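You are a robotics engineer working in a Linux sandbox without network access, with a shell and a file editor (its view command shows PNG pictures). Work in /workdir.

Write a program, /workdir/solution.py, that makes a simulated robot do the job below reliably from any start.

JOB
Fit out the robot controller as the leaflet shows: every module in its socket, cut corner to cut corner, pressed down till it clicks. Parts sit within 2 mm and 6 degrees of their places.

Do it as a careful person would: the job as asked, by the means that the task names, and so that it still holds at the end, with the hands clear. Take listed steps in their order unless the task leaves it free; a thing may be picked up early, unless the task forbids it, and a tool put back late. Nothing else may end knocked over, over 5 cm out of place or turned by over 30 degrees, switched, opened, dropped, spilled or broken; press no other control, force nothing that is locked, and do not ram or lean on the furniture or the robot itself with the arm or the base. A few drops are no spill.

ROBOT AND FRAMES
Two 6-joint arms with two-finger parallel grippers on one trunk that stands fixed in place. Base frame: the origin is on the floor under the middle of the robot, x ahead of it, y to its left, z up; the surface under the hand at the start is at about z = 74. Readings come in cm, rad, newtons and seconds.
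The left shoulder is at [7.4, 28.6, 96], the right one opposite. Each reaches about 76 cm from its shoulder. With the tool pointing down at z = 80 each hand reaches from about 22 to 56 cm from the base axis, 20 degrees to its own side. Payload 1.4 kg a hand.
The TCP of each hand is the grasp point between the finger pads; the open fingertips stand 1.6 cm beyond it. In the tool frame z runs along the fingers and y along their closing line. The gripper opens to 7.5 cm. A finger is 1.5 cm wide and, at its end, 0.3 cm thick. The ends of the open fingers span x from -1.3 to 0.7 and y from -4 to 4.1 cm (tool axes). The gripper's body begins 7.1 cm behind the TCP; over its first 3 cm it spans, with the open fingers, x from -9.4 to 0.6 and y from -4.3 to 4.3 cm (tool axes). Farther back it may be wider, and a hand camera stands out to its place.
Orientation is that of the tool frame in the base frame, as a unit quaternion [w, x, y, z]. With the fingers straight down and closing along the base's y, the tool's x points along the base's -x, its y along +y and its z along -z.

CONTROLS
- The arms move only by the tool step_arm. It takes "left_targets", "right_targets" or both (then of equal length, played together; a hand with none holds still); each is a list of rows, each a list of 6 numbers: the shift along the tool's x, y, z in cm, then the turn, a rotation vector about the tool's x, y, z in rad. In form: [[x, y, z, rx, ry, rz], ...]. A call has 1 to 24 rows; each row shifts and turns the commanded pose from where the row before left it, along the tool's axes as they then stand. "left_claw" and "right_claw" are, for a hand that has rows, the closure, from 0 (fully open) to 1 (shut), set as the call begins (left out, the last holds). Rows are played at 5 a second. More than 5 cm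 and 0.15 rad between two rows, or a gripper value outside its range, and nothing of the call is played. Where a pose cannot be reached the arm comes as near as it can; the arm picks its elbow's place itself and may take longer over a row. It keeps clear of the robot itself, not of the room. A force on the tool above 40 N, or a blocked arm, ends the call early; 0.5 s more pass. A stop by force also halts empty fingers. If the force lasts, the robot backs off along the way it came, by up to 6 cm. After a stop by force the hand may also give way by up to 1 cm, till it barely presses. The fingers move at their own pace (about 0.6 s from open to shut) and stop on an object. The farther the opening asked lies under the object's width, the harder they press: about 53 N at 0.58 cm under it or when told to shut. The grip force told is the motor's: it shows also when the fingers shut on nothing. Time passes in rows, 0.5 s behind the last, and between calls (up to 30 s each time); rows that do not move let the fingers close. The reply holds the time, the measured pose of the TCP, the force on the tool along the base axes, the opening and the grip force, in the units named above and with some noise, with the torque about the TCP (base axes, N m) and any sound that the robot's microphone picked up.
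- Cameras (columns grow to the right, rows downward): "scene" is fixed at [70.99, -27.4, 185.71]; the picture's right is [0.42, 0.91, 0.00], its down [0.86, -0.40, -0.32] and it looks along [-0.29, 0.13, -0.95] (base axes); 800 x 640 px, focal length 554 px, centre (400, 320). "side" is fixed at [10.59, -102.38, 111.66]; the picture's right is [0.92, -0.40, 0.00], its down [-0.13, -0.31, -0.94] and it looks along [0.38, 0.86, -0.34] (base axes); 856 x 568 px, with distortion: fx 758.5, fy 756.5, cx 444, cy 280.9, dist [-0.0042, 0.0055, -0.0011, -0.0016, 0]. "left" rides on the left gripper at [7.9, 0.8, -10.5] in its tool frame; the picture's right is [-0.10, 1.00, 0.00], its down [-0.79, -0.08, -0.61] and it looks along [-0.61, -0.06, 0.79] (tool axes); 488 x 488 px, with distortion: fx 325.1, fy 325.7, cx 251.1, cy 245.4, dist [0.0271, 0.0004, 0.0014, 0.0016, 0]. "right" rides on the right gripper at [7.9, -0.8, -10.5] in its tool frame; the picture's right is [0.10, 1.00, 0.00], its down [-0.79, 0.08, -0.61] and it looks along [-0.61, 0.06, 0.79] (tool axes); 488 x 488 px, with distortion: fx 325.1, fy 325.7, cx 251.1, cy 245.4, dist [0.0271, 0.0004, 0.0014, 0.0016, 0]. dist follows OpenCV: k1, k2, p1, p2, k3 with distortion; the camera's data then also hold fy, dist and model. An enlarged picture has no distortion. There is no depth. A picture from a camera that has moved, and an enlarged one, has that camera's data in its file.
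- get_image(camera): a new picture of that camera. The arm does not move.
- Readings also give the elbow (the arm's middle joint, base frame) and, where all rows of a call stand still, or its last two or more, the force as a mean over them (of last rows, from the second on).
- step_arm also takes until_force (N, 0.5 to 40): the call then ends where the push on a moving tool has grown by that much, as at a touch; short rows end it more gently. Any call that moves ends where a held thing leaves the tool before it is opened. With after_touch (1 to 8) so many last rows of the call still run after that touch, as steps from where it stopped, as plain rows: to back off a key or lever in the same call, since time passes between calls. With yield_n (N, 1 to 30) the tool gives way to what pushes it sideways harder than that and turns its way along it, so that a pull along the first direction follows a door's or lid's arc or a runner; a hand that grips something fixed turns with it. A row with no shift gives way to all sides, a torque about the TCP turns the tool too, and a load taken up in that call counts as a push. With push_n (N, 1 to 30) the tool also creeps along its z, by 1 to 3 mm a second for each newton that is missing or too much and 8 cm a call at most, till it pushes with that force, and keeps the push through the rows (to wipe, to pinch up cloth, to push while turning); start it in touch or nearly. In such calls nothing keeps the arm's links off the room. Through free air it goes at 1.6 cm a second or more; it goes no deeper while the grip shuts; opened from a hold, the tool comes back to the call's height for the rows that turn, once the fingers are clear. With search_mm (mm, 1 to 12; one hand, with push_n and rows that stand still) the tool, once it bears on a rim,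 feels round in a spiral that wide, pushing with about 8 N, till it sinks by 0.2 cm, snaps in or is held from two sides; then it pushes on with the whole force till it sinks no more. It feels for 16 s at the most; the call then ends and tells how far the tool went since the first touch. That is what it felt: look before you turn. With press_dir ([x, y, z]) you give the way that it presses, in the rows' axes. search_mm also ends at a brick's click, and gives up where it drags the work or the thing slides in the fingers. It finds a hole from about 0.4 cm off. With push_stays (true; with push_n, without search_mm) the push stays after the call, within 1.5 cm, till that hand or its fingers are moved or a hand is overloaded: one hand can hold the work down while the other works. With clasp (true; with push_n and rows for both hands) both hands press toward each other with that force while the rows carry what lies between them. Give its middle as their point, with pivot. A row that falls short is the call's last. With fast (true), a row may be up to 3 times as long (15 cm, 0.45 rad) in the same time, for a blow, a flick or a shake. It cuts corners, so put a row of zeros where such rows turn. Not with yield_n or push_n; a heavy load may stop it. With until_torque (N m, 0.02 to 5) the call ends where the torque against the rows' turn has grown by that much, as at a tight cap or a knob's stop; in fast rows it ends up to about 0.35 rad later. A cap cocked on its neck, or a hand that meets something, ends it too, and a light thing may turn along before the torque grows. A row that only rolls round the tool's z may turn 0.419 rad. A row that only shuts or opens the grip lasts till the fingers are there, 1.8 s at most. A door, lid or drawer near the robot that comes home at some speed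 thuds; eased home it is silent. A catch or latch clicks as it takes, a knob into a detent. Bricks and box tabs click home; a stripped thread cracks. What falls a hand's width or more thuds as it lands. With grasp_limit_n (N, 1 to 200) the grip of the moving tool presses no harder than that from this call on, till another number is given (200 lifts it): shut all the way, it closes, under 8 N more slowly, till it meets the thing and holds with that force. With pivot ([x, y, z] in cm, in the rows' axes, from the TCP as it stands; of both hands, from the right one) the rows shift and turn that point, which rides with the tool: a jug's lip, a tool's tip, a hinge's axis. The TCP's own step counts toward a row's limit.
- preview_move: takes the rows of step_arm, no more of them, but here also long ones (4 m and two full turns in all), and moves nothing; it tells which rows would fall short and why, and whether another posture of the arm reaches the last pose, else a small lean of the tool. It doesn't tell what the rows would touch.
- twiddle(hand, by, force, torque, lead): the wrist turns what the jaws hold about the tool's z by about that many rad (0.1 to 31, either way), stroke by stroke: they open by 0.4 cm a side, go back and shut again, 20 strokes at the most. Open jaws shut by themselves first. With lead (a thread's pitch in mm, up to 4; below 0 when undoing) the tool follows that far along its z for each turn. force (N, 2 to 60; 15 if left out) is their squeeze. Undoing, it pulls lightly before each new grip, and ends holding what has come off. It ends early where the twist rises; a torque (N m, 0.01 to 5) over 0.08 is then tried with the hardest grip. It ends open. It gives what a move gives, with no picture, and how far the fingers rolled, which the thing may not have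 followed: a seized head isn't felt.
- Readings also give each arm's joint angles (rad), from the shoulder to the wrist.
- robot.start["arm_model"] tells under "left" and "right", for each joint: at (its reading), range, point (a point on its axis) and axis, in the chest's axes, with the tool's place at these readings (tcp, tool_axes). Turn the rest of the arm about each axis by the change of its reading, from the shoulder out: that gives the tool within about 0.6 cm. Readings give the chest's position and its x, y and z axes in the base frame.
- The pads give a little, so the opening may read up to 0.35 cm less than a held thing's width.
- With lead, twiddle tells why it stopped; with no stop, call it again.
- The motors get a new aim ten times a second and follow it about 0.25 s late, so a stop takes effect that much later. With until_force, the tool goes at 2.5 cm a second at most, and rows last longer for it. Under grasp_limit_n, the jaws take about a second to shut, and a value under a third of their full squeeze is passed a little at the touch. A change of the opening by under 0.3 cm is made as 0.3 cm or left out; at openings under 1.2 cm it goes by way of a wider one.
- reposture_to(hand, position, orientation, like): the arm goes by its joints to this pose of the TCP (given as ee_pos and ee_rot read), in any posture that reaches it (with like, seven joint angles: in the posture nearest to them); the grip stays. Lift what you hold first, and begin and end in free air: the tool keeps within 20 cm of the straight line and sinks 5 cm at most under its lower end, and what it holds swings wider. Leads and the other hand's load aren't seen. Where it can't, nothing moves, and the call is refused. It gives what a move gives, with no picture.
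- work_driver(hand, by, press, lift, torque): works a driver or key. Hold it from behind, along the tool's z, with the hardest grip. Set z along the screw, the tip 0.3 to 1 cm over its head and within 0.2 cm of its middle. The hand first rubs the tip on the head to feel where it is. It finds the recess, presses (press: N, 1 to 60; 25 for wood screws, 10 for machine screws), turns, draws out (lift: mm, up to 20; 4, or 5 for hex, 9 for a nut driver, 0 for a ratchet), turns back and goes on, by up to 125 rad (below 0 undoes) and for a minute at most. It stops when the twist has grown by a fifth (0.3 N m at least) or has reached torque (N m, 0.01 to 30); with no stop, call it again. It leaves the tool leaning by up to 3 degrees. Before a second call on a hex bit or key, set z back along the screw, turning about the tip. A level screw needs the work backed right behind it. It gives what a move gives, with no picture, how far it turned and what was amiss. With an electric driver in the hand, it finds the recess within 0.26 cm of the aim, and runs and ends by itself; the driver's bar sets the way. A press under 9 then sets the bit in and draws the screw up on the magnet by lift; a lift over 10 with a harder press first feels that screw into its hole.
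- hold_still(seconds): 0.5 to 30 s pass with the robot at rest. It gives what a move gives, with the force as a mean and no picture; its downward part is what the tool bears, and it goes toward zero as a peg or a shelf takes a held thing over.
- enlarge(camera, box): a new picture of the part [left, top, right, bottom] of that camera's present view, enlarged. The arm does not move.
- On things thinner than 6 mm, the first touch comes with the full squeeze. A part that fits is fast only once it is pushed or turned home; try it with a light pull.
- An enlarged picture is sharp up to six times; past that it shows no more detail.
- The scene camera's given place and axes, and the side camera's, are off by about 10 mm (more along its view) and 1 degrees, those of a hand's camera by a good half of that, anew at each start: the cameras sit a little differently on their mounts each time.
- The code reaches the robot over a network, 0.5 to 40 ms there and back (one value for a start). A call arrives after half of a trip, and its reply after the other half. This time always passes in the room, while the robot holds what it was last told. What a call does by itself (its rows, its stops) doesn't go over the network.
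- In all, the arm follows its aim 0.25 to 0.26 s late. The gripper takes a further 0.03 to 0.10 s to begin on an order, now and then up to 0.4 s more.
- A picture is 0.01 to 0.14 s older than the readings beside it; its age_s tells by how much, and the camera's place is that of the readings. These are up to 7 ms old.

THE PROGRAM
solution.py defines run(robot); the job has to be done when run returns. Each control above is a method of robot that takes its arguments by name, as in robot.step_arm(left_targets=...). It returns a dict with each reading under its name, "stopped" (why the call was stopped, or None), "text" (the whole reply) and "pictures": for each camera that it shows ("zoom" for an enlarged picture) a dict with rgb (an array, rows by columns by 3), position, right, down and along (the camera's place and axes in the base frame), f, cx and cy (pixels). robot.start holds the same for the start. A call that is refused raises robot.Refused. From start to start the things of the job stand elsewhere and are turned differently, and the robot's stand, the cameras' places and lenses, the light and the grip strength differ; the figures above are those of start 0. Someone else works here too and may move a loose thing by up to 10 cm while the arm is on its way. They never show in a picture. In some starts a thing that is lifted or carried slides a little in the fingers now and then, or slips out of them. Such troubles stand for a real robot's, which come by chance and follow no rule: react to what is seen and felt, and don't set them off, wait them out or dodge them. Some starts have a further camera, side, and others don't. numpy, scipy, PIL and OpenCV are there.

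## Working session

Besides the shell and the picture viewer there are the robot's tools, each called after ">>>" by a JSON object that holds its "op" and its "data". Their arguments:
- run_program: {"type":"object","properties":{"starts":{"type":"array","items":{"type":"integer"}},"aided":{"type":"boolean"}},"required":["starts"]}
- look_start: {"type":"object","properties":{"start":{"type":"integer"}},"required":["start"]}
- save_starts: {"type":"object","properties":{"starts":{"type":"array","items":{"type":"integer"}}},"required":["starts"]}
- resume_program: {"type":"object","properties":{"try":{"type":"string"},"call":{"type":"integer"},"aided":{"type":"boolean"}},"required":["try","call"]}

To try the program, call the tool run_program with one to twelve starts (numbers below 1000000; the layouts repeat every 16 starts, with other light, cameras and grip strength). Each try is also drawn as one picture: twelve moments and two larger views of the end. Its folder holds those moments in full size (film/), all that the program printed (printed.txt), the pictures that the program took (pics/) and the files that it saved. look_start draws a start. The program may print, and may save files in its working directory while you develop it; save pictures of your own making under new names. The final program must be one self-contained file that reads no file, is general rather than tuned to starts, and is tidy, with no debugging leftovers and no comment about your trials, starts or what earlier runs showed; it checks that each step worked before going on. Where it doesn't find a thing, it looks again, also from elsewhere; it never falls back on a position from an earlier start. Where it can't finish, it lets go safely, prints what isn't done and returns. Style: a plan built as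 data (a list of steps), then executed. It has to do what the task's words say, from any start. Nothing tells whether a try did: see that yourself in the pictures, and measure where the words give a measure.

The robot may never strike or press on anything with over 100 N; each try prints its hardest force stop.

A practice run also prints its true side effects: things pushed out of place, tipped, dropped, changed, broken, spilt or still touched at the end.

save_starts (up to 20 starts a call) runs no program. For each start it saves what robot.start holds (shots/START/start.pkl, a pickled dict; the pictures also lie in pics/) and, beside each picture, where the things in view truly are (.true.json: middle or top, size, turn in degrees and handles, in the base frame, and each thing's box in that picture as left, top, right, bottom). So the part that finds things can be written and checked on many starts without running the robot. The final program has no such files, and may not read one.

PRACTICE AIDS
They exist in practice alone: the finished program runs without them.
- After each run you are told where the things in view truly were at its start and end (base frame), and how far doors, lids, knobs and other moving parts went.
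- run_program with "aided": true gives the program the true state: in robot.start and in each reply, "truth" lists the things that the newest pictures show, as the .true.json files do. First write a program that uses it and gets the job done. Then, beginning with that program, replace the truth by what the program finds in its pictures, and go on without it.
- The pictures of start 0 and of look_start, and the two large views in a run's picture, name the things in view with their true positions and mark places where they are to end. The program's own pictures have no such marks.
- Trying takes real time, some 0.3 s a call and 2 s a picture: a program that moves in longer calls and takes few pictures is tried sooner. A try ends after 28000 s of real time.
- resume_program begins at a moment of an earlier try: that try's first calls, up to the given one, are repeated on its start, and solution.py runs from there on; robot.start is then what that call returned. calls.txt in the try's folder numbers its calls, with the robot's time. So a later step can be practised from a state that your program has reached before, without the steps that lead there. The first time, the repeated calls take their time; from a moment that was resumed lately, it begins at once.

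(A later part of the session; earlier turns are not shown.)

```bash
cd /workdir && ls && ls src dev && wc -l src/*.py
```

```text
__pycache__
dev
pics
runs
shots
solution.py
src
start0
v
dev:
__pycache__
a1.py
a2.py
a3.py
a4.py
a5.py
b0.py
b1.py
b2.py
b3.py
ba.py
ba2.py
board.npy
build.py
c1.py
d1.py
d2.py
e31.py
e32.py
e40.py
e41.py
e42.py
ed.py
em.pkl
em.py
em2.py
em3.py
em4.py
em5.py
f1.py
f2.py
f3.py
f4.py
fits.pkl
flips.pkl
fx.pkl
g1.py
h1.py
h10.py
h5.pkl
h5.py
h6.py
h7.py
h8.pkl
h8.py
h9.py
helds.py
hooks.py
k1.py
k2.py
k3.py
k4.py
k5.py
k6.py
kin0.py
l1.py
l2.py
layouts.pkl
layouts.py
lib.py
m1.py
mont.py
near_index.pkl
p1.py
p2.py
p3.py
po.py
pr.py
pr2.py
prof.py
q1.py
r1.py
r10.py
r11.py
r2.py
r3.py
r4.py
r5.py
r6.py
r9.py
rb.py
rb2.py
s1.py
s2.pkl
s2.py
seg.sh
sl.py
smoke.py
snaps.py
solution_025.py
solution_028.py
src_018
src_020
src_021
src_023
src_025
src_028
state.py
sum.sh
t1.py
t29.py
t29b.py
t29c.py
t29d.py
t_block.py
t_first.py
t_lean.py
t_press.py
t_r.py
t_stress.py
t_stuck.py
t_survey.py
t_w.py
trueboard.pkl
u1.py
u2.py
u3.py
u4.py
u5.py
u6.py
u7.py

src:
10_geometry.py
20_arms.py
30_views.py
32_gripper.py
35_models.py
40_finding.py
45_space.py
50_planning.py
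55_hand.py
60_cell.py
65_seeking.py
67_inspecting.py
70_handling.py
80_job.py
   140 src/10_geometry.py
   156 src/20_arms.py
   224 src/30_views.py
    55 src/32_gripper.py
   135 src/35_models.py
   292 src/40_finding.py
    82 src/45_space.py
   311 src/50_planning.py
   240 src/55_hand.py
   309 src/60_cell.py
   117 src/65_seeking.py
    55 src/67_inspecting.py
   262 src/70_handling.py
   106 src/80_job.py
  2484 total
```

```bash
cd /workdir && cat src/67_inspecting.py && cat dev/t_lean.py && cat dev/build.py
```

```text
# ---------------------------------------------------------------- seeing how a module sits in its socket


def find_seated(view, kind, seat):
    """The best fit of a module that stands in its socket, where it may lean."""
    foot, slack = seat @ shift(-kind.size[2] / 2 * EZ), (0.03, 0.03, 0.03, 0.02, 0.02, 0.01)
    guesses = [seat @ kind.leaning(lean) for lean in grid((-0.03, 0, 0.03), np.linspace(-0.07, 0.07, 5), [0])]
    return max((fit_edges([view], kind, guess, slack_in(foot, guess, slack), (12, 8, 6, 4, 3, 2)) for guess in guesses),
               key=lambda fit: fit.support)


class Inspector:
    """Measures the stance of a module that has clicked, against the board in the same hand camera's view."""

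    def __init__(self, cell):
        self.cell = cell

    def inspect(self, part):
        """Take note of the part's stance. A part that no view shows in its socket is struck off."""
        for hand in self.viewers(part):
            seat = self.cell.sight_seat(hand, part.socket)
            if seat is not None:
                view = hand.close_up(apply(seat, part.kind.size[2] / 4 * EZ), part.kind.body.radius + 0.5)
                view.blockers += self.cell.screens(part)
                fit = find_seated(view, part.kind, seat)
                if fit.support > 0.6:
                    part.stance = part.kind.leaning(six_of(inv(seat) @ fit.pose)[3:] * (1, 1, 0))
                    return
        self.cell.parts.remove(part)
        raise Trouble(f"the {part.kind.name} is not seen in {part.socket}")

    def shows(self, hand, tool, part):
        """Whether a hand's camera, with the tool at a pose, has a near and steep view of the part's top."""
        view, kind = hand.pose_view(hand.lens, tool), part.kind
        view.blockers += self.cell.screens(part)
        top = apply(part.pose, kind.skin[kind.skin[:, 2] > kind.size[2] / 2 - BEVEL])
        sight = top.mean(0) - view.pose[:3, 3]
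        return np.linalg.norm(sight) < 28 and unit(sight)[2] < -0.8 and view.open_to(top).mean() > 0.85

    def viewers(self, part):
        """Gives a hand each time that one is at rest with a good view of the part: where it is, then elsewhere."""
        cell, relief, options = self.cell, self.cell.relief(), []
        for hand in cell.hands.values():
            if self.shows(hand, hand.tool, part):
                hand.play([hand.aim])
                yield hand
        for hand in cell.hands.values():
            poses = cell.outlooks(hand, [apply(part.pose, part.kind.size[2] / 2 * EZ)], (20,), relief)
            options.append((hand, [pose for pose in poses if self.shows(hand, pose, part)]))
        hand, poses = max(options, key=lambda option: len(option[1]))
        if poses:
            poses = np.array(poses)
            for _ in cell.visit(hand, poses[varied(poses[:, :3, :3] @ SIGHT, 4)], relief):
                yield hand
_let=Handler.let_go;_rng=np.random.default_rng(5);_did=set()
def let_go(h,hand,gap):
    if gap==SOCKET_GAP and hand.clicked:
        a=_rng.choice([0,180,0,180,90,270,45,225])*DEG;v=h.cell.board[:3,:3]@np.array([math.cos(a),math.sin(a),0])*_rng.uniform(0.7,1.5)
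        log('STRESS lean',round(a/DEG),np.linalg.norm(v).round(2));hand.slide(v+0.3*EZ,0.5)
    return _let(h,hand,gap)
Handler.let_go=let_go
_insp=Inspector.inspect;_shows=Inspector.shows
def inspect(s,part):
    _insp(s,part)
    if part.socket not in _did:
        _did.add(part.socket);first=part.stance;n=0
        for hand in s.viewers(part):
            n+=1
            if n==1: continue
            seat=s.cell.sight_seat(hand,part.socket)
            if seat is not None:
                view=hand.close_up(apply(seat,part.kind.size[2]/4*EZ),part.kind.body.radius+0.5);view.blockers+=s.cell.screens(part);find_seated(view,part.kind,seat)
            if n==3: break
Inspector.inspect=inspect
PLAN[:]=[s for s in PLAN if s[0] not in('fit','recheck') or s[1] in('PSU','CPU','J1','J2','J3','J4')]
import glob,sys
s=''.join(open(f).read()+'\n' for f in sorted(glob.glob('/workdir/src/*.py'))).rstrip()+'\n'
if len(sys.argv)>1: s+='\nexec(open("/workdir/dev/hooks.py").read())\n'+''.join(open(f'/workdir/dev/{f}').read() for f in sys.argv[1:] if f!='dev')
open('/workdir/solution.py','w').write(s)
```

```bash
cd /workdir && cat src/60_cell.py src/70_handling.py
```

```text
# ---------------------------------------------------------------- what is known of the workplace

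# The room that modules may take up whose places are not known.
UNSEEN = (box((18, -80, TABLE), (85, 80, TABLE + 9)), np.eye(4))
# The line of sight, in the tool's axes, that passes clear of the fingers.
SIGHT = unit(np.array([-0.36, 0, 0.93]))
# How far a module's middle may be seen off its seat: the job's 0.2 cm, less a margin for the measurement.
UPRIGHT = 0.13


@dataclass(eq=False)
class Part:
    """A module that no hand holds.

    sure tells that a hand's camera has shown which way round it lies; bare is how much of it looks like the table.
    home tells that it has clicked; stance is then its pose in the seat's axes, once that has been seen.
    """
    kind: Kind
    pose: np.ndarray
    socket: str = ""
    home: bool = False
    sure: bool = True
    bare: float = 0.25
    surprises: int = 0
    stance: np.ndarray = None

    @property
    def upright(self):
        return self.stance is not None and np.linalg.norm(self.stance[:3, 3]) < UPRIGHT


def level_board(pose):
    return frame(rot(math.atan2(pose[1, 0], pose[0, 0]) * EZ), (*pose[:2, 3], TABLE + RIM_HEIGHT))


def varied(features, count):
    """The indices of some rows that are as unlike as may be, in the order of a short tour."""
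    picks = [int(np.argmin(np.linalg.norm(features - np.median(features, 0), axis=1)))]
    while len(picks) < count:
        picks.append(int(np.linalg.norm(features[:, None] - features[picks], axis=2).min(1).argmax()))
    tour = picks[:1]
    while len(tour) < len(set(picks)):
        tour.append(min(set(picks) - set(tour), key=lambda i: np.abs(features[i] - features[tour[-1]]).max()))
    return tour


class Cell:
    """The robot's two hands and the things on the table.

    tried holds the sockets that a module has been brought to; tamps counts the fingertip presses at each socket.
    """

    RESTS = (((6, 52, 101), 90), ((22, 50, 108), 50), ((-4, 50, 104), 108))

    def __init__(self, robot):
        self.robot = robot
        self.hands = {name: Hand(robot, name) for name in HANDS}
        self.parts, self.board, self.leaflet, self.table = [], None, None, None
        self.levelling, self.robot_place, self.overview, self.table_colour = np.eye(4), np.eye(4), None, None
        self.first_tints, self.tried, self.tamps = None, set(), dict.fromkeys(SOCKETS, 0)

    def fixtures(self):
        things = [(solid, self.robot_place) for solid in ROBOT_SOLIDS]
        if self.board is None:
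            return things + [UNSEEN, (box((64, -80, TABLE), (95, 80, TABLE + 28)), np.eye(4))]
        return things + [(solid, self.board) for solid in BOARD_SOLIDS] + [(LEAFLET.solid, self.leaflet)]

    def things(self, *without):
        return self.fixtures() + [(part.kind.body, part.pose) for part in self.parts if part not in without]

    def relief(self, *without):
        return Relief(self.things(*without))

    def loose(self):
        return [part for part in self.parts if not part.socket]

    def empty(self):
        return [name for name in SOCKETS if self.occupant(name) is None]

    def seat(self, socket):
        return self.board @ seat_of(socket)

    def occupant(self, socket):
        return next((part for part in self.parts if part.socket == socket), None)

    def inset(self, points):
        """How far points lie within the table's edges."""
        return -(points[..., :2] @ self.table[:, :2].T + self.table[:, 2]).max(-1)

    def under_deck(self, part):
        outline = apply(inv(self.robot_place) @ part.pose, part.kind.skin) * (1, 1, 0)
        return DECK.gap(outline + DECK.middle[2] * EZ).min() < 0.2

    def screens(self, *without):
        """What may hide a thing from a camera."""
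        return [(solid, pose, 0.1) for solid, pose in self.things(*without)]

    def rest(self, hand, which=0):
        """Bring a hand out of the other's way and out of the scene camera's."""
        (x, y, z), bearing = self.RESTS[which]
        side = SIDE[hand.name]
        goal = hand.kinematics.tool(inverse(hand.name, tool_pose((x, y * side, z), bearing * side)))
        if apart(hand.tool, goal)[0] > 2:
            hand.travel(goal, Relief([UNSEEN], self.relief()), None if hand.load else WIDEST)

    def make_way_for(self, hand):
        for other in self.hands.values():
            if other is not hand:
                self.rest(other)

    def look_over(self):
        picture = self.robot.get_image(camera="scene")["pictures"]["scene"]
        self.overview = View(picture, self.levelling @ camera_pose(picture))
        self.table_colour = table_colour(self.overview)

    def look_at(self, point, half):
        picture = self.robot.enlarge(camera="scene", box=zoom_box(self.overview, point, half))["pictures"]["zoom"]
        return View(picture, self.overview.pose)

    def spot_board(self, slack):
        """The board's pose as the scene camera sees it; None if it is not made out."""
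        def screened(views, board):
            for view in views:
                view.blockers = [(part.kind.body, board @ seat_of(part.socket), 0.1)
                                 for part in self.parts if part.socket]
            return views

        known = [] if self.board is None else [self.board]
        for guess in known + board_guesses(self.overview, self.table_colour):
            turned = [guess @ frame(rot(yaw * DEG * EZ), z * EZ) for yaw in np.arange(-6, 7, 1.5) for z in (-2, 0, 2)]
            views = [self.look_at(guess[:3, 3], 21)]
            fit = find_board(screened(views, guess), turned, 60, (3, 3, 3, 0.03, 0.03, 0.1))
            if fit.support > 0.35:
                views += [self.look_at(apply(fit.pose, x * EX), 11) for x in (-9, 9)]
                fit = fit_edges(screened(views, fit.pose), BOARD, fit.pose, slack, (6, 4, 3, 2, 2),
                                level_board(fit.pose) if known else None)
                if fit.support > 0.45:
                    return fit.pose
        return None

    def find_fixtures(self):
        """Find the board, level the scene camera on it, and find the leaflet and the table's edges."""
        seen = self.spot_board((3, 3, 3, 0.05, 0.05, 0.1))
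        if seen is not None:
            board = level_board(seen)
            self.levelling = board @ inv(seen) @ self.levelling
            self.overview.pose = board @ inv(seen) @ self.overview.pose
            self.leaflet = find_leaflet(self.overview, self.table_colour, board)
            if self.leaflet is not None:
                self.board, self.table = board, find_table(self.overview, self.table_colour)
                self.first_tints = tints(self.overview, self.table_colour)

    def check_board(self):
        """Follow the board if it has been moved."""
        seen = self.spot_board((3, 3, 0.05, 0.002, 0.002, 0.1))
        if seen is not None and max(np.divide(apart(level_board(seen), self.board), (0.4, 0.8))) > 1:
            self.board = level_board(seen)
            for part in self.parts:
                part.pose = self.seat(part.socket) if part.socket else part.pose

    def missing(self):
        wanted = [kind for kind, _, _ in SOCKETS.values()]
        for kind in [part.kind for part in self.parts] + [hand.load[0] for hand in self.hands.values() if hand.load]:
            wanted.remove(kind)
        return wanted

    def unexplained(self, view, table, colour, parts):
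        """How well each pixel fits a module of a colour, leaving out the fixtures and some parts."""
        spots = view.on_level(np.stack(np.meshgrid(*map(np.arange, view.size)), -1), TABLE)
        in_reach = np.hypot(spots[..., 0] - SHOULDER["left"][0], np.abs(spots[..., 1]) - SHOULDER["left"][1]) < 84
        mask = ((self.inset(spots) > 0) & in_reach).astype(np.uint8)
        if view is self.overview:
            (tint, light), (first_tint, first_light) = tints(view, table), self.first_tints
            changed = (np.abs(tint - first_tint) > 0.2) | (np.abs(light - first_light) > 0.25)
            off_board = np.ones_like(mask)
            for solid in BOARD_SOLIDS:
                blot(off_board, view, solid, self.board, 0.4)
            mask &= off_board | changed
        for solid, pose in self.fixtures() + [(part.kind.body, part.pose) for part in parts]:
            if solid not in BOARD_SOLIDS:
                blot(mask, view, solid, pose, 0.4)
        return likeness(view, table, colour) * mask

    def search(self):
        """Look in the scene camera's view for the missing modules that rest on the table."""
        view, table = self.overview, self.table_colour
        pixels = view.f / (view.pose[2, 3] - TABLE)
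        for colour in dict.fromkeys(kind.colour for kind in self.missing()):
            wanted = [kind for kind in self.missing() if kind.colour == colour]
            fitting, finds, chosen = self.unexplained(view, table, colour, self.parts), [], []
            for _ in range(len(wanted) + 8):
                patch = peak(fitting, pixels, max(kind.size[1] for kind in wanted))
                if patch is None:
                    break
                point = view.on_level(patch, TABLE + 2)
                near = self.look_at(point, 7.5)
                near.blockers += self.screens()
                options = {kind: recognise(near, table, kind, point, 3)[0] for kind in dict.fromkeys(wanted)}
                kind, (score, pose) = max(options.items(), key=lambda option: option[1][0])
                cv2.circle(fitting, np.int32(patch), int(1.5 * pixels), 0, -1)
                if score > 0.5 and all(apart(pose, other)[0] > 1.3 for _, other in finds):
                    finds.append((options, pose))
                    blot(fitting, view, kind.body, pose, 0.5)
                    scores = np.array([[options[kind][0] for kind in wanted] for options, _ in finds])
                    chosen = [(wanted[k], *finds[i][0][wanted[k]]) for i, k in zip(*linear_sum_assignment(-scores))]
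                    if sum(score > 0.65 for _, score, _ in chosen) == len(wanted):
                        break
            self.parts += [Part(kind, pose, sure=False, bare=self.bareness(kind, pose)) for kind, score, pose in chosen
                           if score > 0.5]

    def survey(self):
        """With the arms out of the way, find the board, the leaflet and the modules."""
        for which in range(len(self.RESTS)):
            for hand in self.hands.values():
                self.rest(hand, which)
            self.look_over()
            if self.board is None:
                self.find_fixtures()
            if self.board is not None:
                self.search()
                if not self.missing():
                    break
        if self.board is None:
            raise Trouble("the board and its leaflet are not found")

    def bareness(self, kind, pose):
        """The share of a module's place that has the table's colour in the scene camera's view."""
        inner = self.overview.project(apply(pose, 0.6 * kind.skin))[:, None]
        return self.overview.colours(inner, likeness(self.overview, self.table_colour, "table")).mean()

    def glance(self):
        """Strike off the parts in whose place bare table has come to show."""
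        self.look_over()
        self.parts = [part for part in self.parts
                      if part.socket or self.bareness(part.kind, part.pose) < part.bare + 0.35]

    def outlooks(self, hand, targets, distances, relief, tilts=(-10, 5, 20, 32)):
        """Tool poses, in reach and in the open, from which the hand's camera looks down at one of some targets."""
        poses, leans, rolls = [], (-25, 0, 25), (-80, -40, 0, 40, 80)
        for target, tilt, lean, roll, far in itertools.product(targets, tilts, leans, rolls, distances):
            out = target - SHOULDER[hand.name]
            turn = tool_pose(None, math.atan2(out[1], out[0]) / DEG, tilt, lean, roll)
            sight = turn[:3, :3] @ SIGHT
            if sight[2] < -0.6:
                poses.append(shift(target - far * sight - turn[:3, :3] @ hand.mount[:3, 3]) @ turn)
        poses = np.array(poses)
        joints = hand.kinematics.joints(poses)
        return poses[(hand.kinematics.strain(joints, 2 * DEG) + hand.dislike(poses) < 1)
                     & (relief.room(Relief.LINKS, apply(poses, hand.outline(WIDEST))) > 0)
                     & (relief.arm_room(hand.name, joints) > 1) & (poses[:, 1, 3] * SIDE[hand.name] > -15)]

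    def visit(self, hand, poses, relief):
        """Bring the hand to rest at one pose after another; gives a turn at each that it gets to."""
        self.make_way_for(hand)
        for pose in poses:
            try:
                hand.travel(shift(1.5 * EZ) @ pose, relief, WIDEST)
                hand.slide(-1.5 * EZ)
            except Trouble:
                continue
            hand.play([hand.aim])
            yield

    def sight_seat(self, hand, socket):
        """Where a module's seat is, as the hand's camera sees the board from here; None if it is not made out."""
        view = hand.picture()
        if hand.load:
            view.blockers.append((hand.load[0].body, hand.tool @ hand.load[1], 0.15))
        view.blockers += self.screens()[len(self.fixtures()):]
        fit = find_board([view], [self.board], 14, slack_in(seat_of(socket), np.eye(4), [0.25] * 3 + [0.008] * 3))
        if fit.support < 0.45:
            return None
        seat = inv(hand.tool) @ fit.pose @ seat_of(socket)
        hand.learn(self.board, fit)
        return hand.tool @ seat

    def calibrate(self, hand):
        """Learn where the hand's camera sits, and what the arm's readings mean, from views of the board."""
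        relief, shots = self.relief(), []
        poses = self.outlooks(hand, apply(self.board, np.array([(x, -2, 0) for x in (-9, 0, 9)])), (23, 31), relief)
        for _ in self.visit(hand, poses[varied(hand.kinematics.joints(poses) * (2, 1, 1, 1, 1, 0.4), 10)], relief):
            view = hand.picture()
            view.pose, view.blockers = hand.told_mount, []
            shots.append((hand.read, view))
        fingers = find_fingers([view for _, view in shots[:4]], hand.opening)
        if fingers.support < 0.5:
            raise Trouble(f"the {hand.name} camera does not show the fingers as expected")
        hand.mount, now = inv(fingers.pose) @ hand.told_mount, hand.read
        for _ in range(2):
            failed = []
            for hand.read, view in shots:
                hand.pose_view(view).blockers += self.screens()[len(self.fixtures()):]
                swing = (2 if hand.kinematics.sightings else 4) * DEG
                guesses = [hand.tool @ frame(rot(np.multiply(turn, swing)), z * EZ) @ inv(hand.tool) @ self.board
                           for turn in itertools.product((-1, 0, 1), repeat=3) for z in (-1.5, 0, 1.5)]
                fit = find_board([view], guesses, 70, (2, 2, 2, 0.1, 0.1, 0.1))
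                if fit.support > 0.55:
                    hand.learn(self.board, fit)
                else:
                    failed.append((hand.read, view))
            shots = failed
        hand.read = now
        if len(hand.kinematics.sightings) < 5:
            raise Trouble(f"the {hand.name} camera does not make out the board")
        self.rest(hand)
        offsets = [tool[:3, 3] - forward(each.name, joints)[:3, 3]
                   for each in self.hands.values() for joints, tool, _ in each.kinematics.sightings]
        self.robot_place = shift(np.mean(offsets, 0) * (1, 1, 0))

# ---------------------------------------------------------------- handling one module

# The forces (N) of successive pushes and of straightening, and the offsets of successive tries to enter a socket.
PRESSES, STRAIGHTENING = (4, 7, 10, 14, 18, 23, 28, 34, 41), 10
NUDGES = [(0, 0, 0), (0, 0, 0), (0, 0.22, 0), (0, -0.22, 0), (0.22, 0, 0), (-0.22, 0, 0)]


def width_in(kind, held):
    return np.round(np.abs(held[1, :3])) @ kind.size


def squared(held):
    """The pose in the tool's axes that a module takes when the fingers shut on it."""
    axis = np.argmax(np.abs(held[1, :3]))
    across = held[:3, axis] * np.sign(held[1, axis])
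    return frame(turn_onto(across, EY) @ held[:3, :3], held[:3, 3] * (1, 0, 1))


def find_near(view, kind, pose, reach, tilt):
    """The best fit of a module that rests about as given: within reach cm, and tilted by some rad at most."""
    pixels = view.f / np.linalg.norm(pose[:3, 3] - view.pose[:3, 3])
    sight = unit(pose[:3, 3] - view.pose[:3, 3])
    guesses = [frame(rot(yaw * DEG * EZ) @ pose[:3, :3], pose[:3, 3] + depth * min(reach, 1) * sight)
               for yaw in np.arange(-3, 4) * 3 * reach for depth in (-1, -0.5, 0, 0.5, 1)]
    fits = [fit_edges([view], kind, guess, level_slack(guess, 2, 0.4, tilt, 0.2), (12, 8, 6, 4, 3, 2),
                      frame(guess[:3, :3], (*guess[:2, 3], pose[2, 3])))
            for _, guess in slide_search(view, kind, guesses, reach * pixels)[:5] + [(0, pose)]]
    return max(fits, key=lambda fit: fit.support - 0.08 * apart(fit.pose, pose)[0])


def find_held(view, tool, kind, held, reach, trust=0.2):
    """The best fit of a module between the fingers: within reach cm of held, or slid farther by its weight.

    A fit far from held has to be better by trust, and by more where it turns edges out of the camera's sight.
    """
    sight = unit((held[:3, 3] - apply(inv(tool), view.pose[:3, 3])) * (1, 0, 1))
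    fall = unit(-tool[2, :3] * (1, 0, 1))
    pixels = view.f / np.linalg.norm((tool @ held)[:3, 3] - view.pose[:3, 3])
    guesses = [tool @ frame(rot(angle * DEG * EY), depth * min(reach, 1) * sight) @ held
               for angle in np.arange(-12 * reach, 12 * reach + 1, 3) for depth in (-1, -0.5, 0, 0.5, 1)]

    def refined(pose, slide, turn):
        pose = tool @ squared(inv(tool) @ pose)
        return fit_edges([view], kind, pose, slack_in(tool, pose, (slide, 0.05, slide, 0.008, turn, 0.008)),
                         (12, 8, 6, 4, 3, 2))

    def merit(fit):
        far, turn = apart(fit.pose, tool @ held)
        return fit.support - min(trust, 0.25 * far + 0.035 * turn)

    places = [pose for _, pose in slide_search(view, kind, guesses, reach * pixels)[:5]]
    fits = [refined(pose, 1, 0.1) for pose in places]
    fits += [refined(frame((tool @ held)[:3, :3], pose[:3, 3]), 0.5, 0.008) for pose in places[:2]]
    fits += [refined(tool @ shift(far * fall) @ held, 0.3, 0.008) for far in np.linspace(0.4, 2.4, 6)]
    unmoved = refined(tool @ held, 0.15, 0.008)
    moved = max(fits, key=merit, default=unmoved)
    hidden = 1 - math.sqrt(min(1.0, moved.count / max(unmoved.count, 1)))
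    return moved if merit(moved) - hidden * moved.support > merit(unmoved) else unmoved


class Handler:
    """Picks, places, drags and seats modules."""

    def __init__(self, cell, seeker):
        self.cell, self.seeker = cell, seeker

    def look(self, hand, part, expected, reach):
        """The part's pose as the hand's camera sees it. A part that is not there is struck off."""
        view = hand.close_up(expected[:3, 3], part.kind.body.radius + reach + 0.6)
        open_count = len(visible_marks(view, part.kind, expected))
        view.blockers += self.cell.screens(part)
        if len(visible_marks(view, part.kind, expected)) < 0.35 * open_count:
            return expected
        flat = rests_flat(part.kind, part.pose)
        fit = find_near(view, part.kind, expected, reach, 0.01 if flat else 0.03)
        if fit.support < 0.45 or fit.count < 20:
            self.cell.parts.remove(part)
            raise Trouble(f"the {part.kind.name} is not where it was")
        part.pose = settled(part.kind, fit.pose) if flat else fit.pose
        part.sure = part.sure or shows_way_round(view, part.kind, fit.pose)
        return fit.pose

    def approach(self, hand, part, grasp, gape):
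        """Hover over a part, ready for a grasp; gives the part's pose as seen from there."""
        self.cell.make_way_for(hand)
        planned, relief = part.pose, self.cell.relief()
        points = apply(planned @ grasp, hand.outline(gape))
        rise = max(reach_over(part.kind, planned, points), -relief.room(Relief.FINE, points))
        hand.travel(shift((rise + 1.6) * EZ) @ planned @ grasp, relief, gape)
        hand.play([hand.aim])
        seen = self.look(hand, part, planned, 1.2)
        far, turn = apart(planned, part.pose)
        if far > 0.9 or turn > 8:
            part.surprises += 1
            text = f"the {part.kind.name} lies otherwise than planned for"
            raise hand.failure(text) if part.surprises > 1 else Trouble(text)
        return seen

    def pick(self, hand, part, grasp):
        kind, width = part.kind, width_in(part.kind, inv(grasp))
        gape = min(width + TABLE_GAP, WIDEST)
        seen = self.approach(hand, part, grasp, gape)
        if not part.sure:
            self.seeker.confirm(part)
            raise Trouble(f"the {kind.name} needed a closer look")
        for _ in range(4):
            across = (seen @ grasp)[:3, 1]
            up = unit(EZ - across * across[2])
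            rise = reach_over(kind, seen, apply(seen @ grasp, finger_points(gape)), up)
            hand.sink(shift((rise + 0.8) * up) @ seen @ grasp, 0.2, step=0.6)
            seen = self.look(hand, part, seen, 0.4)
            hand.sink(shift((rise + 0.2) * up) @ seen @ grasp, np.clip((gape - width) / 4, 0.06, 0.2))
            if hand.sink(shift(max(0, rise - 0.5) * up) @ seen @ grasp, step=0.4) < 0.3:
                break
            hand.slide((hand.lag() + 2.2) * EZ)
        else:
            raise hand.failure(f"the fingers do not get around the {kind.name}")
        hand.slide(((seen @ grasp)[2, 3] - hand.tool[2, 3]) / up[2] * up, 0.7)
        held = squared(inv(hand.tool) @ seen)
        hand.grip(0)
        self.cell.parts.remove(part)
        hand.load = (kind, held)
        if not -0.5 < hand.opening - width < 0.25:
            self.let_go(hand, TABLE_GAP)
            raise hand.failure(f"the fingers miss the {kind.name}")
        hand.slide(2.0 * EZ)
        self.check_load(hand, 0.6)

    def check_load(self, hand, reach, trust=0.2):
        """See how the module sits in the fingers."""
        kind, held = hand.load
        if hand.opening < width_in(kind, held) - 0.6:
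            raise Trouble(f"the {kind.name} has slipped out")
        view = hand.close_up((hand.tool @ held)[:3, 3], kind.body.radius + reach + 0.3)
        fit = find_held(view, hand.tool, kind, held, reach, trust)
        if fit.support > 0.4:
            hand.load = (kind, inv(hand.tool) @ fit.pose)

    def carry(self, hand, pose, over):
        """Bring the load to so many cm over a pose."""
        hand.travel(shift(over * EZ) @ pose @ inv(hand.load[1]), self.cell.relief())
        hand.play([hand.aim])
        self.check_load(hand, 1.0)

    def let_go(self, hand, gap):
        """Open the fingers and raise them till the readings show them clear of the module."""
        kind, held = hand.load
        pose, gape = hand.tool @ held, min(width_in(kind, held) + gap, WIDEST)
        hand.load = None
        hand.grip(gape)
        for _ in range(4):
            depth = reach_over(kind, pose, apply(hand.tool, finger_points(gape)))
            if depth > -0.6:
                hand.slide((depth + 1.2) * EZ, 0.6)

    def place(self, hand, pose):
        self.carry(hand, pose, 2.5)
        kind, held = hand.load
        hand.sink(shift(0.6 * EZ) @ pose @ inv(held), 0.4, step=0.7)
        hand.touch_down(2.4)
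        part = Part(kind, settled(kind, hand.tool @ held))
        self.cell.parts.append(part)
        self.let_go(hand, TABLE_GAP)
        self.look(hand, part, part.pose, 0.8)
        return part

    def lower(self, hand):
        """Set any load down on whatever is under it."""
        if hand.load:
            hand.touch_down(25, step=0.5)
            self.let_go(hand, TABLE_GAP)

    def seat_for(self, hand, socket):
        """The seat as the hand's camera sees it, or else as the arm's model has it."""
        seen = self.cell.sight_seat(hand, socket)
        return self.cell.seat(socket) if seen is None else seen

    def press(self, hand, tool, point):
        """Push down harder and harder toward a pose of the tool, easing off each time. Tells what came of it."""
        outcome, softness = "stuck", hand.softness(tool, point)
        hand.slide(-0.9 * EZ, 0.3)
        for force in PRESSES:
            kept = min(force, 10, 6.5 / softness)
            stop = hand.push(point, [(tool, -force * EZ)] * (2 if force > kept else 0) + [(tool, -kept * EZ)])
            off = apply(hand.tool, point) - apply(tool, point)
            if hand.clicked:
                outcome = "home"
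            elif np.linalg.norm(off[:2]) > 0.75:
                outcome = "tipped"
            elif force >= 10 and off[2] + kept * (0.012 + 0.045 * softness) > 0.87:
                outcome = "outside"
            if outcome != "stuck" or (stop and "blocked" not in stop):
                break
        hand.push(point, [(shift(max(0.0, off[2]) * EZ) @ tool, np.zeros(3))])
        return outcome

    def insert(self, hand, socket):
        """Press the load into a socket. One that goes in but does not click is left there, to be looked at anew."""
        kind, seat = hand.load[0], self.cell.seat(socket)
        self.carry(hand, seat, SOCKET_DEPTH + 1.7)
        self.cell.tried.add(socket)
        hand.clicked = False
        for nudge in NUDGES:
            hand.sink(shift((SOCKET_DEPTH + 0.9) * EZ) @ seat @ inv(hand.load[1]), 0.25, step=0.6)
            seat = self.seat_for(hand, socket)
            self.check_load(hand, 0.5)
            tool, foot = seat @ shift(nudge) @ inv(hand.load[1]), apply(hand.load[1], -kind.size[2] / 2 * EZ)
            hand.sink(shift((SOCKET_DEPTH + 0.2) * EZ) @ tool, 0.07, foot, step=0.25)
            outcome = self.press(hand, tool, foot)
            if outcome == "home":
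                self.cell.parts.append(Part(kind, self.cell.seat(socket), socket, home=True))
            if outcome in ("home", "stuck"):
                return self.let_go(hand, SOCKET_GAP)
            hand.slide((SOCKET_DEPTH + 1.4 - (hand.tool @ hand.load[1] - seat)[2, 3]) * EZ, 0.5)
            if outcome == "tipped":
                self.check_load(hand, 2.5, trust=0.03)
                break
        raise hand.failure(f"the {kind.name} does not go into {socket}")

    def hover(self, hand, part, touch):
        """Bring the shut fingers over a module that stands in its socket; gives the seat as seen from there."""
        self.cell.make_way_for(hand)
        hand.travel(shift(3 * EZ) @ part.pose @ touch, self.cell.relief(), 0)
        hand.play([hand.aim])
        self.cell.tamps[part.socket] += 1
        return self.seat_for(hand, part.socket)

    def tamp(self, hand, part, touch, point):
        tool, tip = self.hover(hand, part, touch) @ touch, apply(inv(touch), point)
        hand.clicked = False
        hand.sink(shift(1.3 * EZ) @ tool, 0.1, tip)
        part.home = self.press(hand, tool, tip) == "home"
        if not part.home:
            self.cell.parts.remove(part)
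        hand.slide(3 * EZ)
        if not part.home:
            raise hand.failure(f"the {part.kind.name} does not click in {part.socket}")

    def straighten(self, hand, part, touch, point):
        """Bear on the raised side of a leaning module's top, and take that point to where it belongs."""
        tool, tip = self.hover(hand, part, touch) @ touch, apply(inv(touch), point)
        leaning = shift(part.pose[:3, :3] @ (apply(part.stance, point) - point)) @ tool
        part.stance = None
        hand.sink(shift(0.4 * EZ) @ leaning, 0.07, tip)
        hand.push(tip, [(leaning, -5 * EZ)] * 2 + [(tool, -STRAIGHTENING * EZ)] * 3
                  + [(tool, -3 * EZ), (shift(0.4 * EZ) @ tool, np.zeros(3))])
        hand.slide(2 * EZ)

    def drag(self, hand, part, touch, vector):
        seen = self.approach(hand, part, touch, 0)
        hand.sink(shift(0.5 * EZ) @ seen @ touch, 0.2)
        self.cell.parts.remove(part)
        touched = hand.touch_down(2.0)
        if touched:
            start, pull = hand.tool, 2.5 * unit(vector) - 6 * EZ
            way = [shift(share * vector) @ start for share in np.linspace(0, 1, int(np.linalg.norm(vector) / 5) + 2)]
            hand.push(TIP_CORNERS.mean(0), [(start, -6 * EZ)] * 2 + [(pose, pull) for pose in way[1:]]
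                      + [(way[-1], -6 * EZ), (shift(0.5 * EZ) @ way[-1], np.zeros(3))])
        hand.slide(3 * EZ)
        if not touched:
            raise hand.failure(f"the fingers miss the top of the {part.kind.name}")
```

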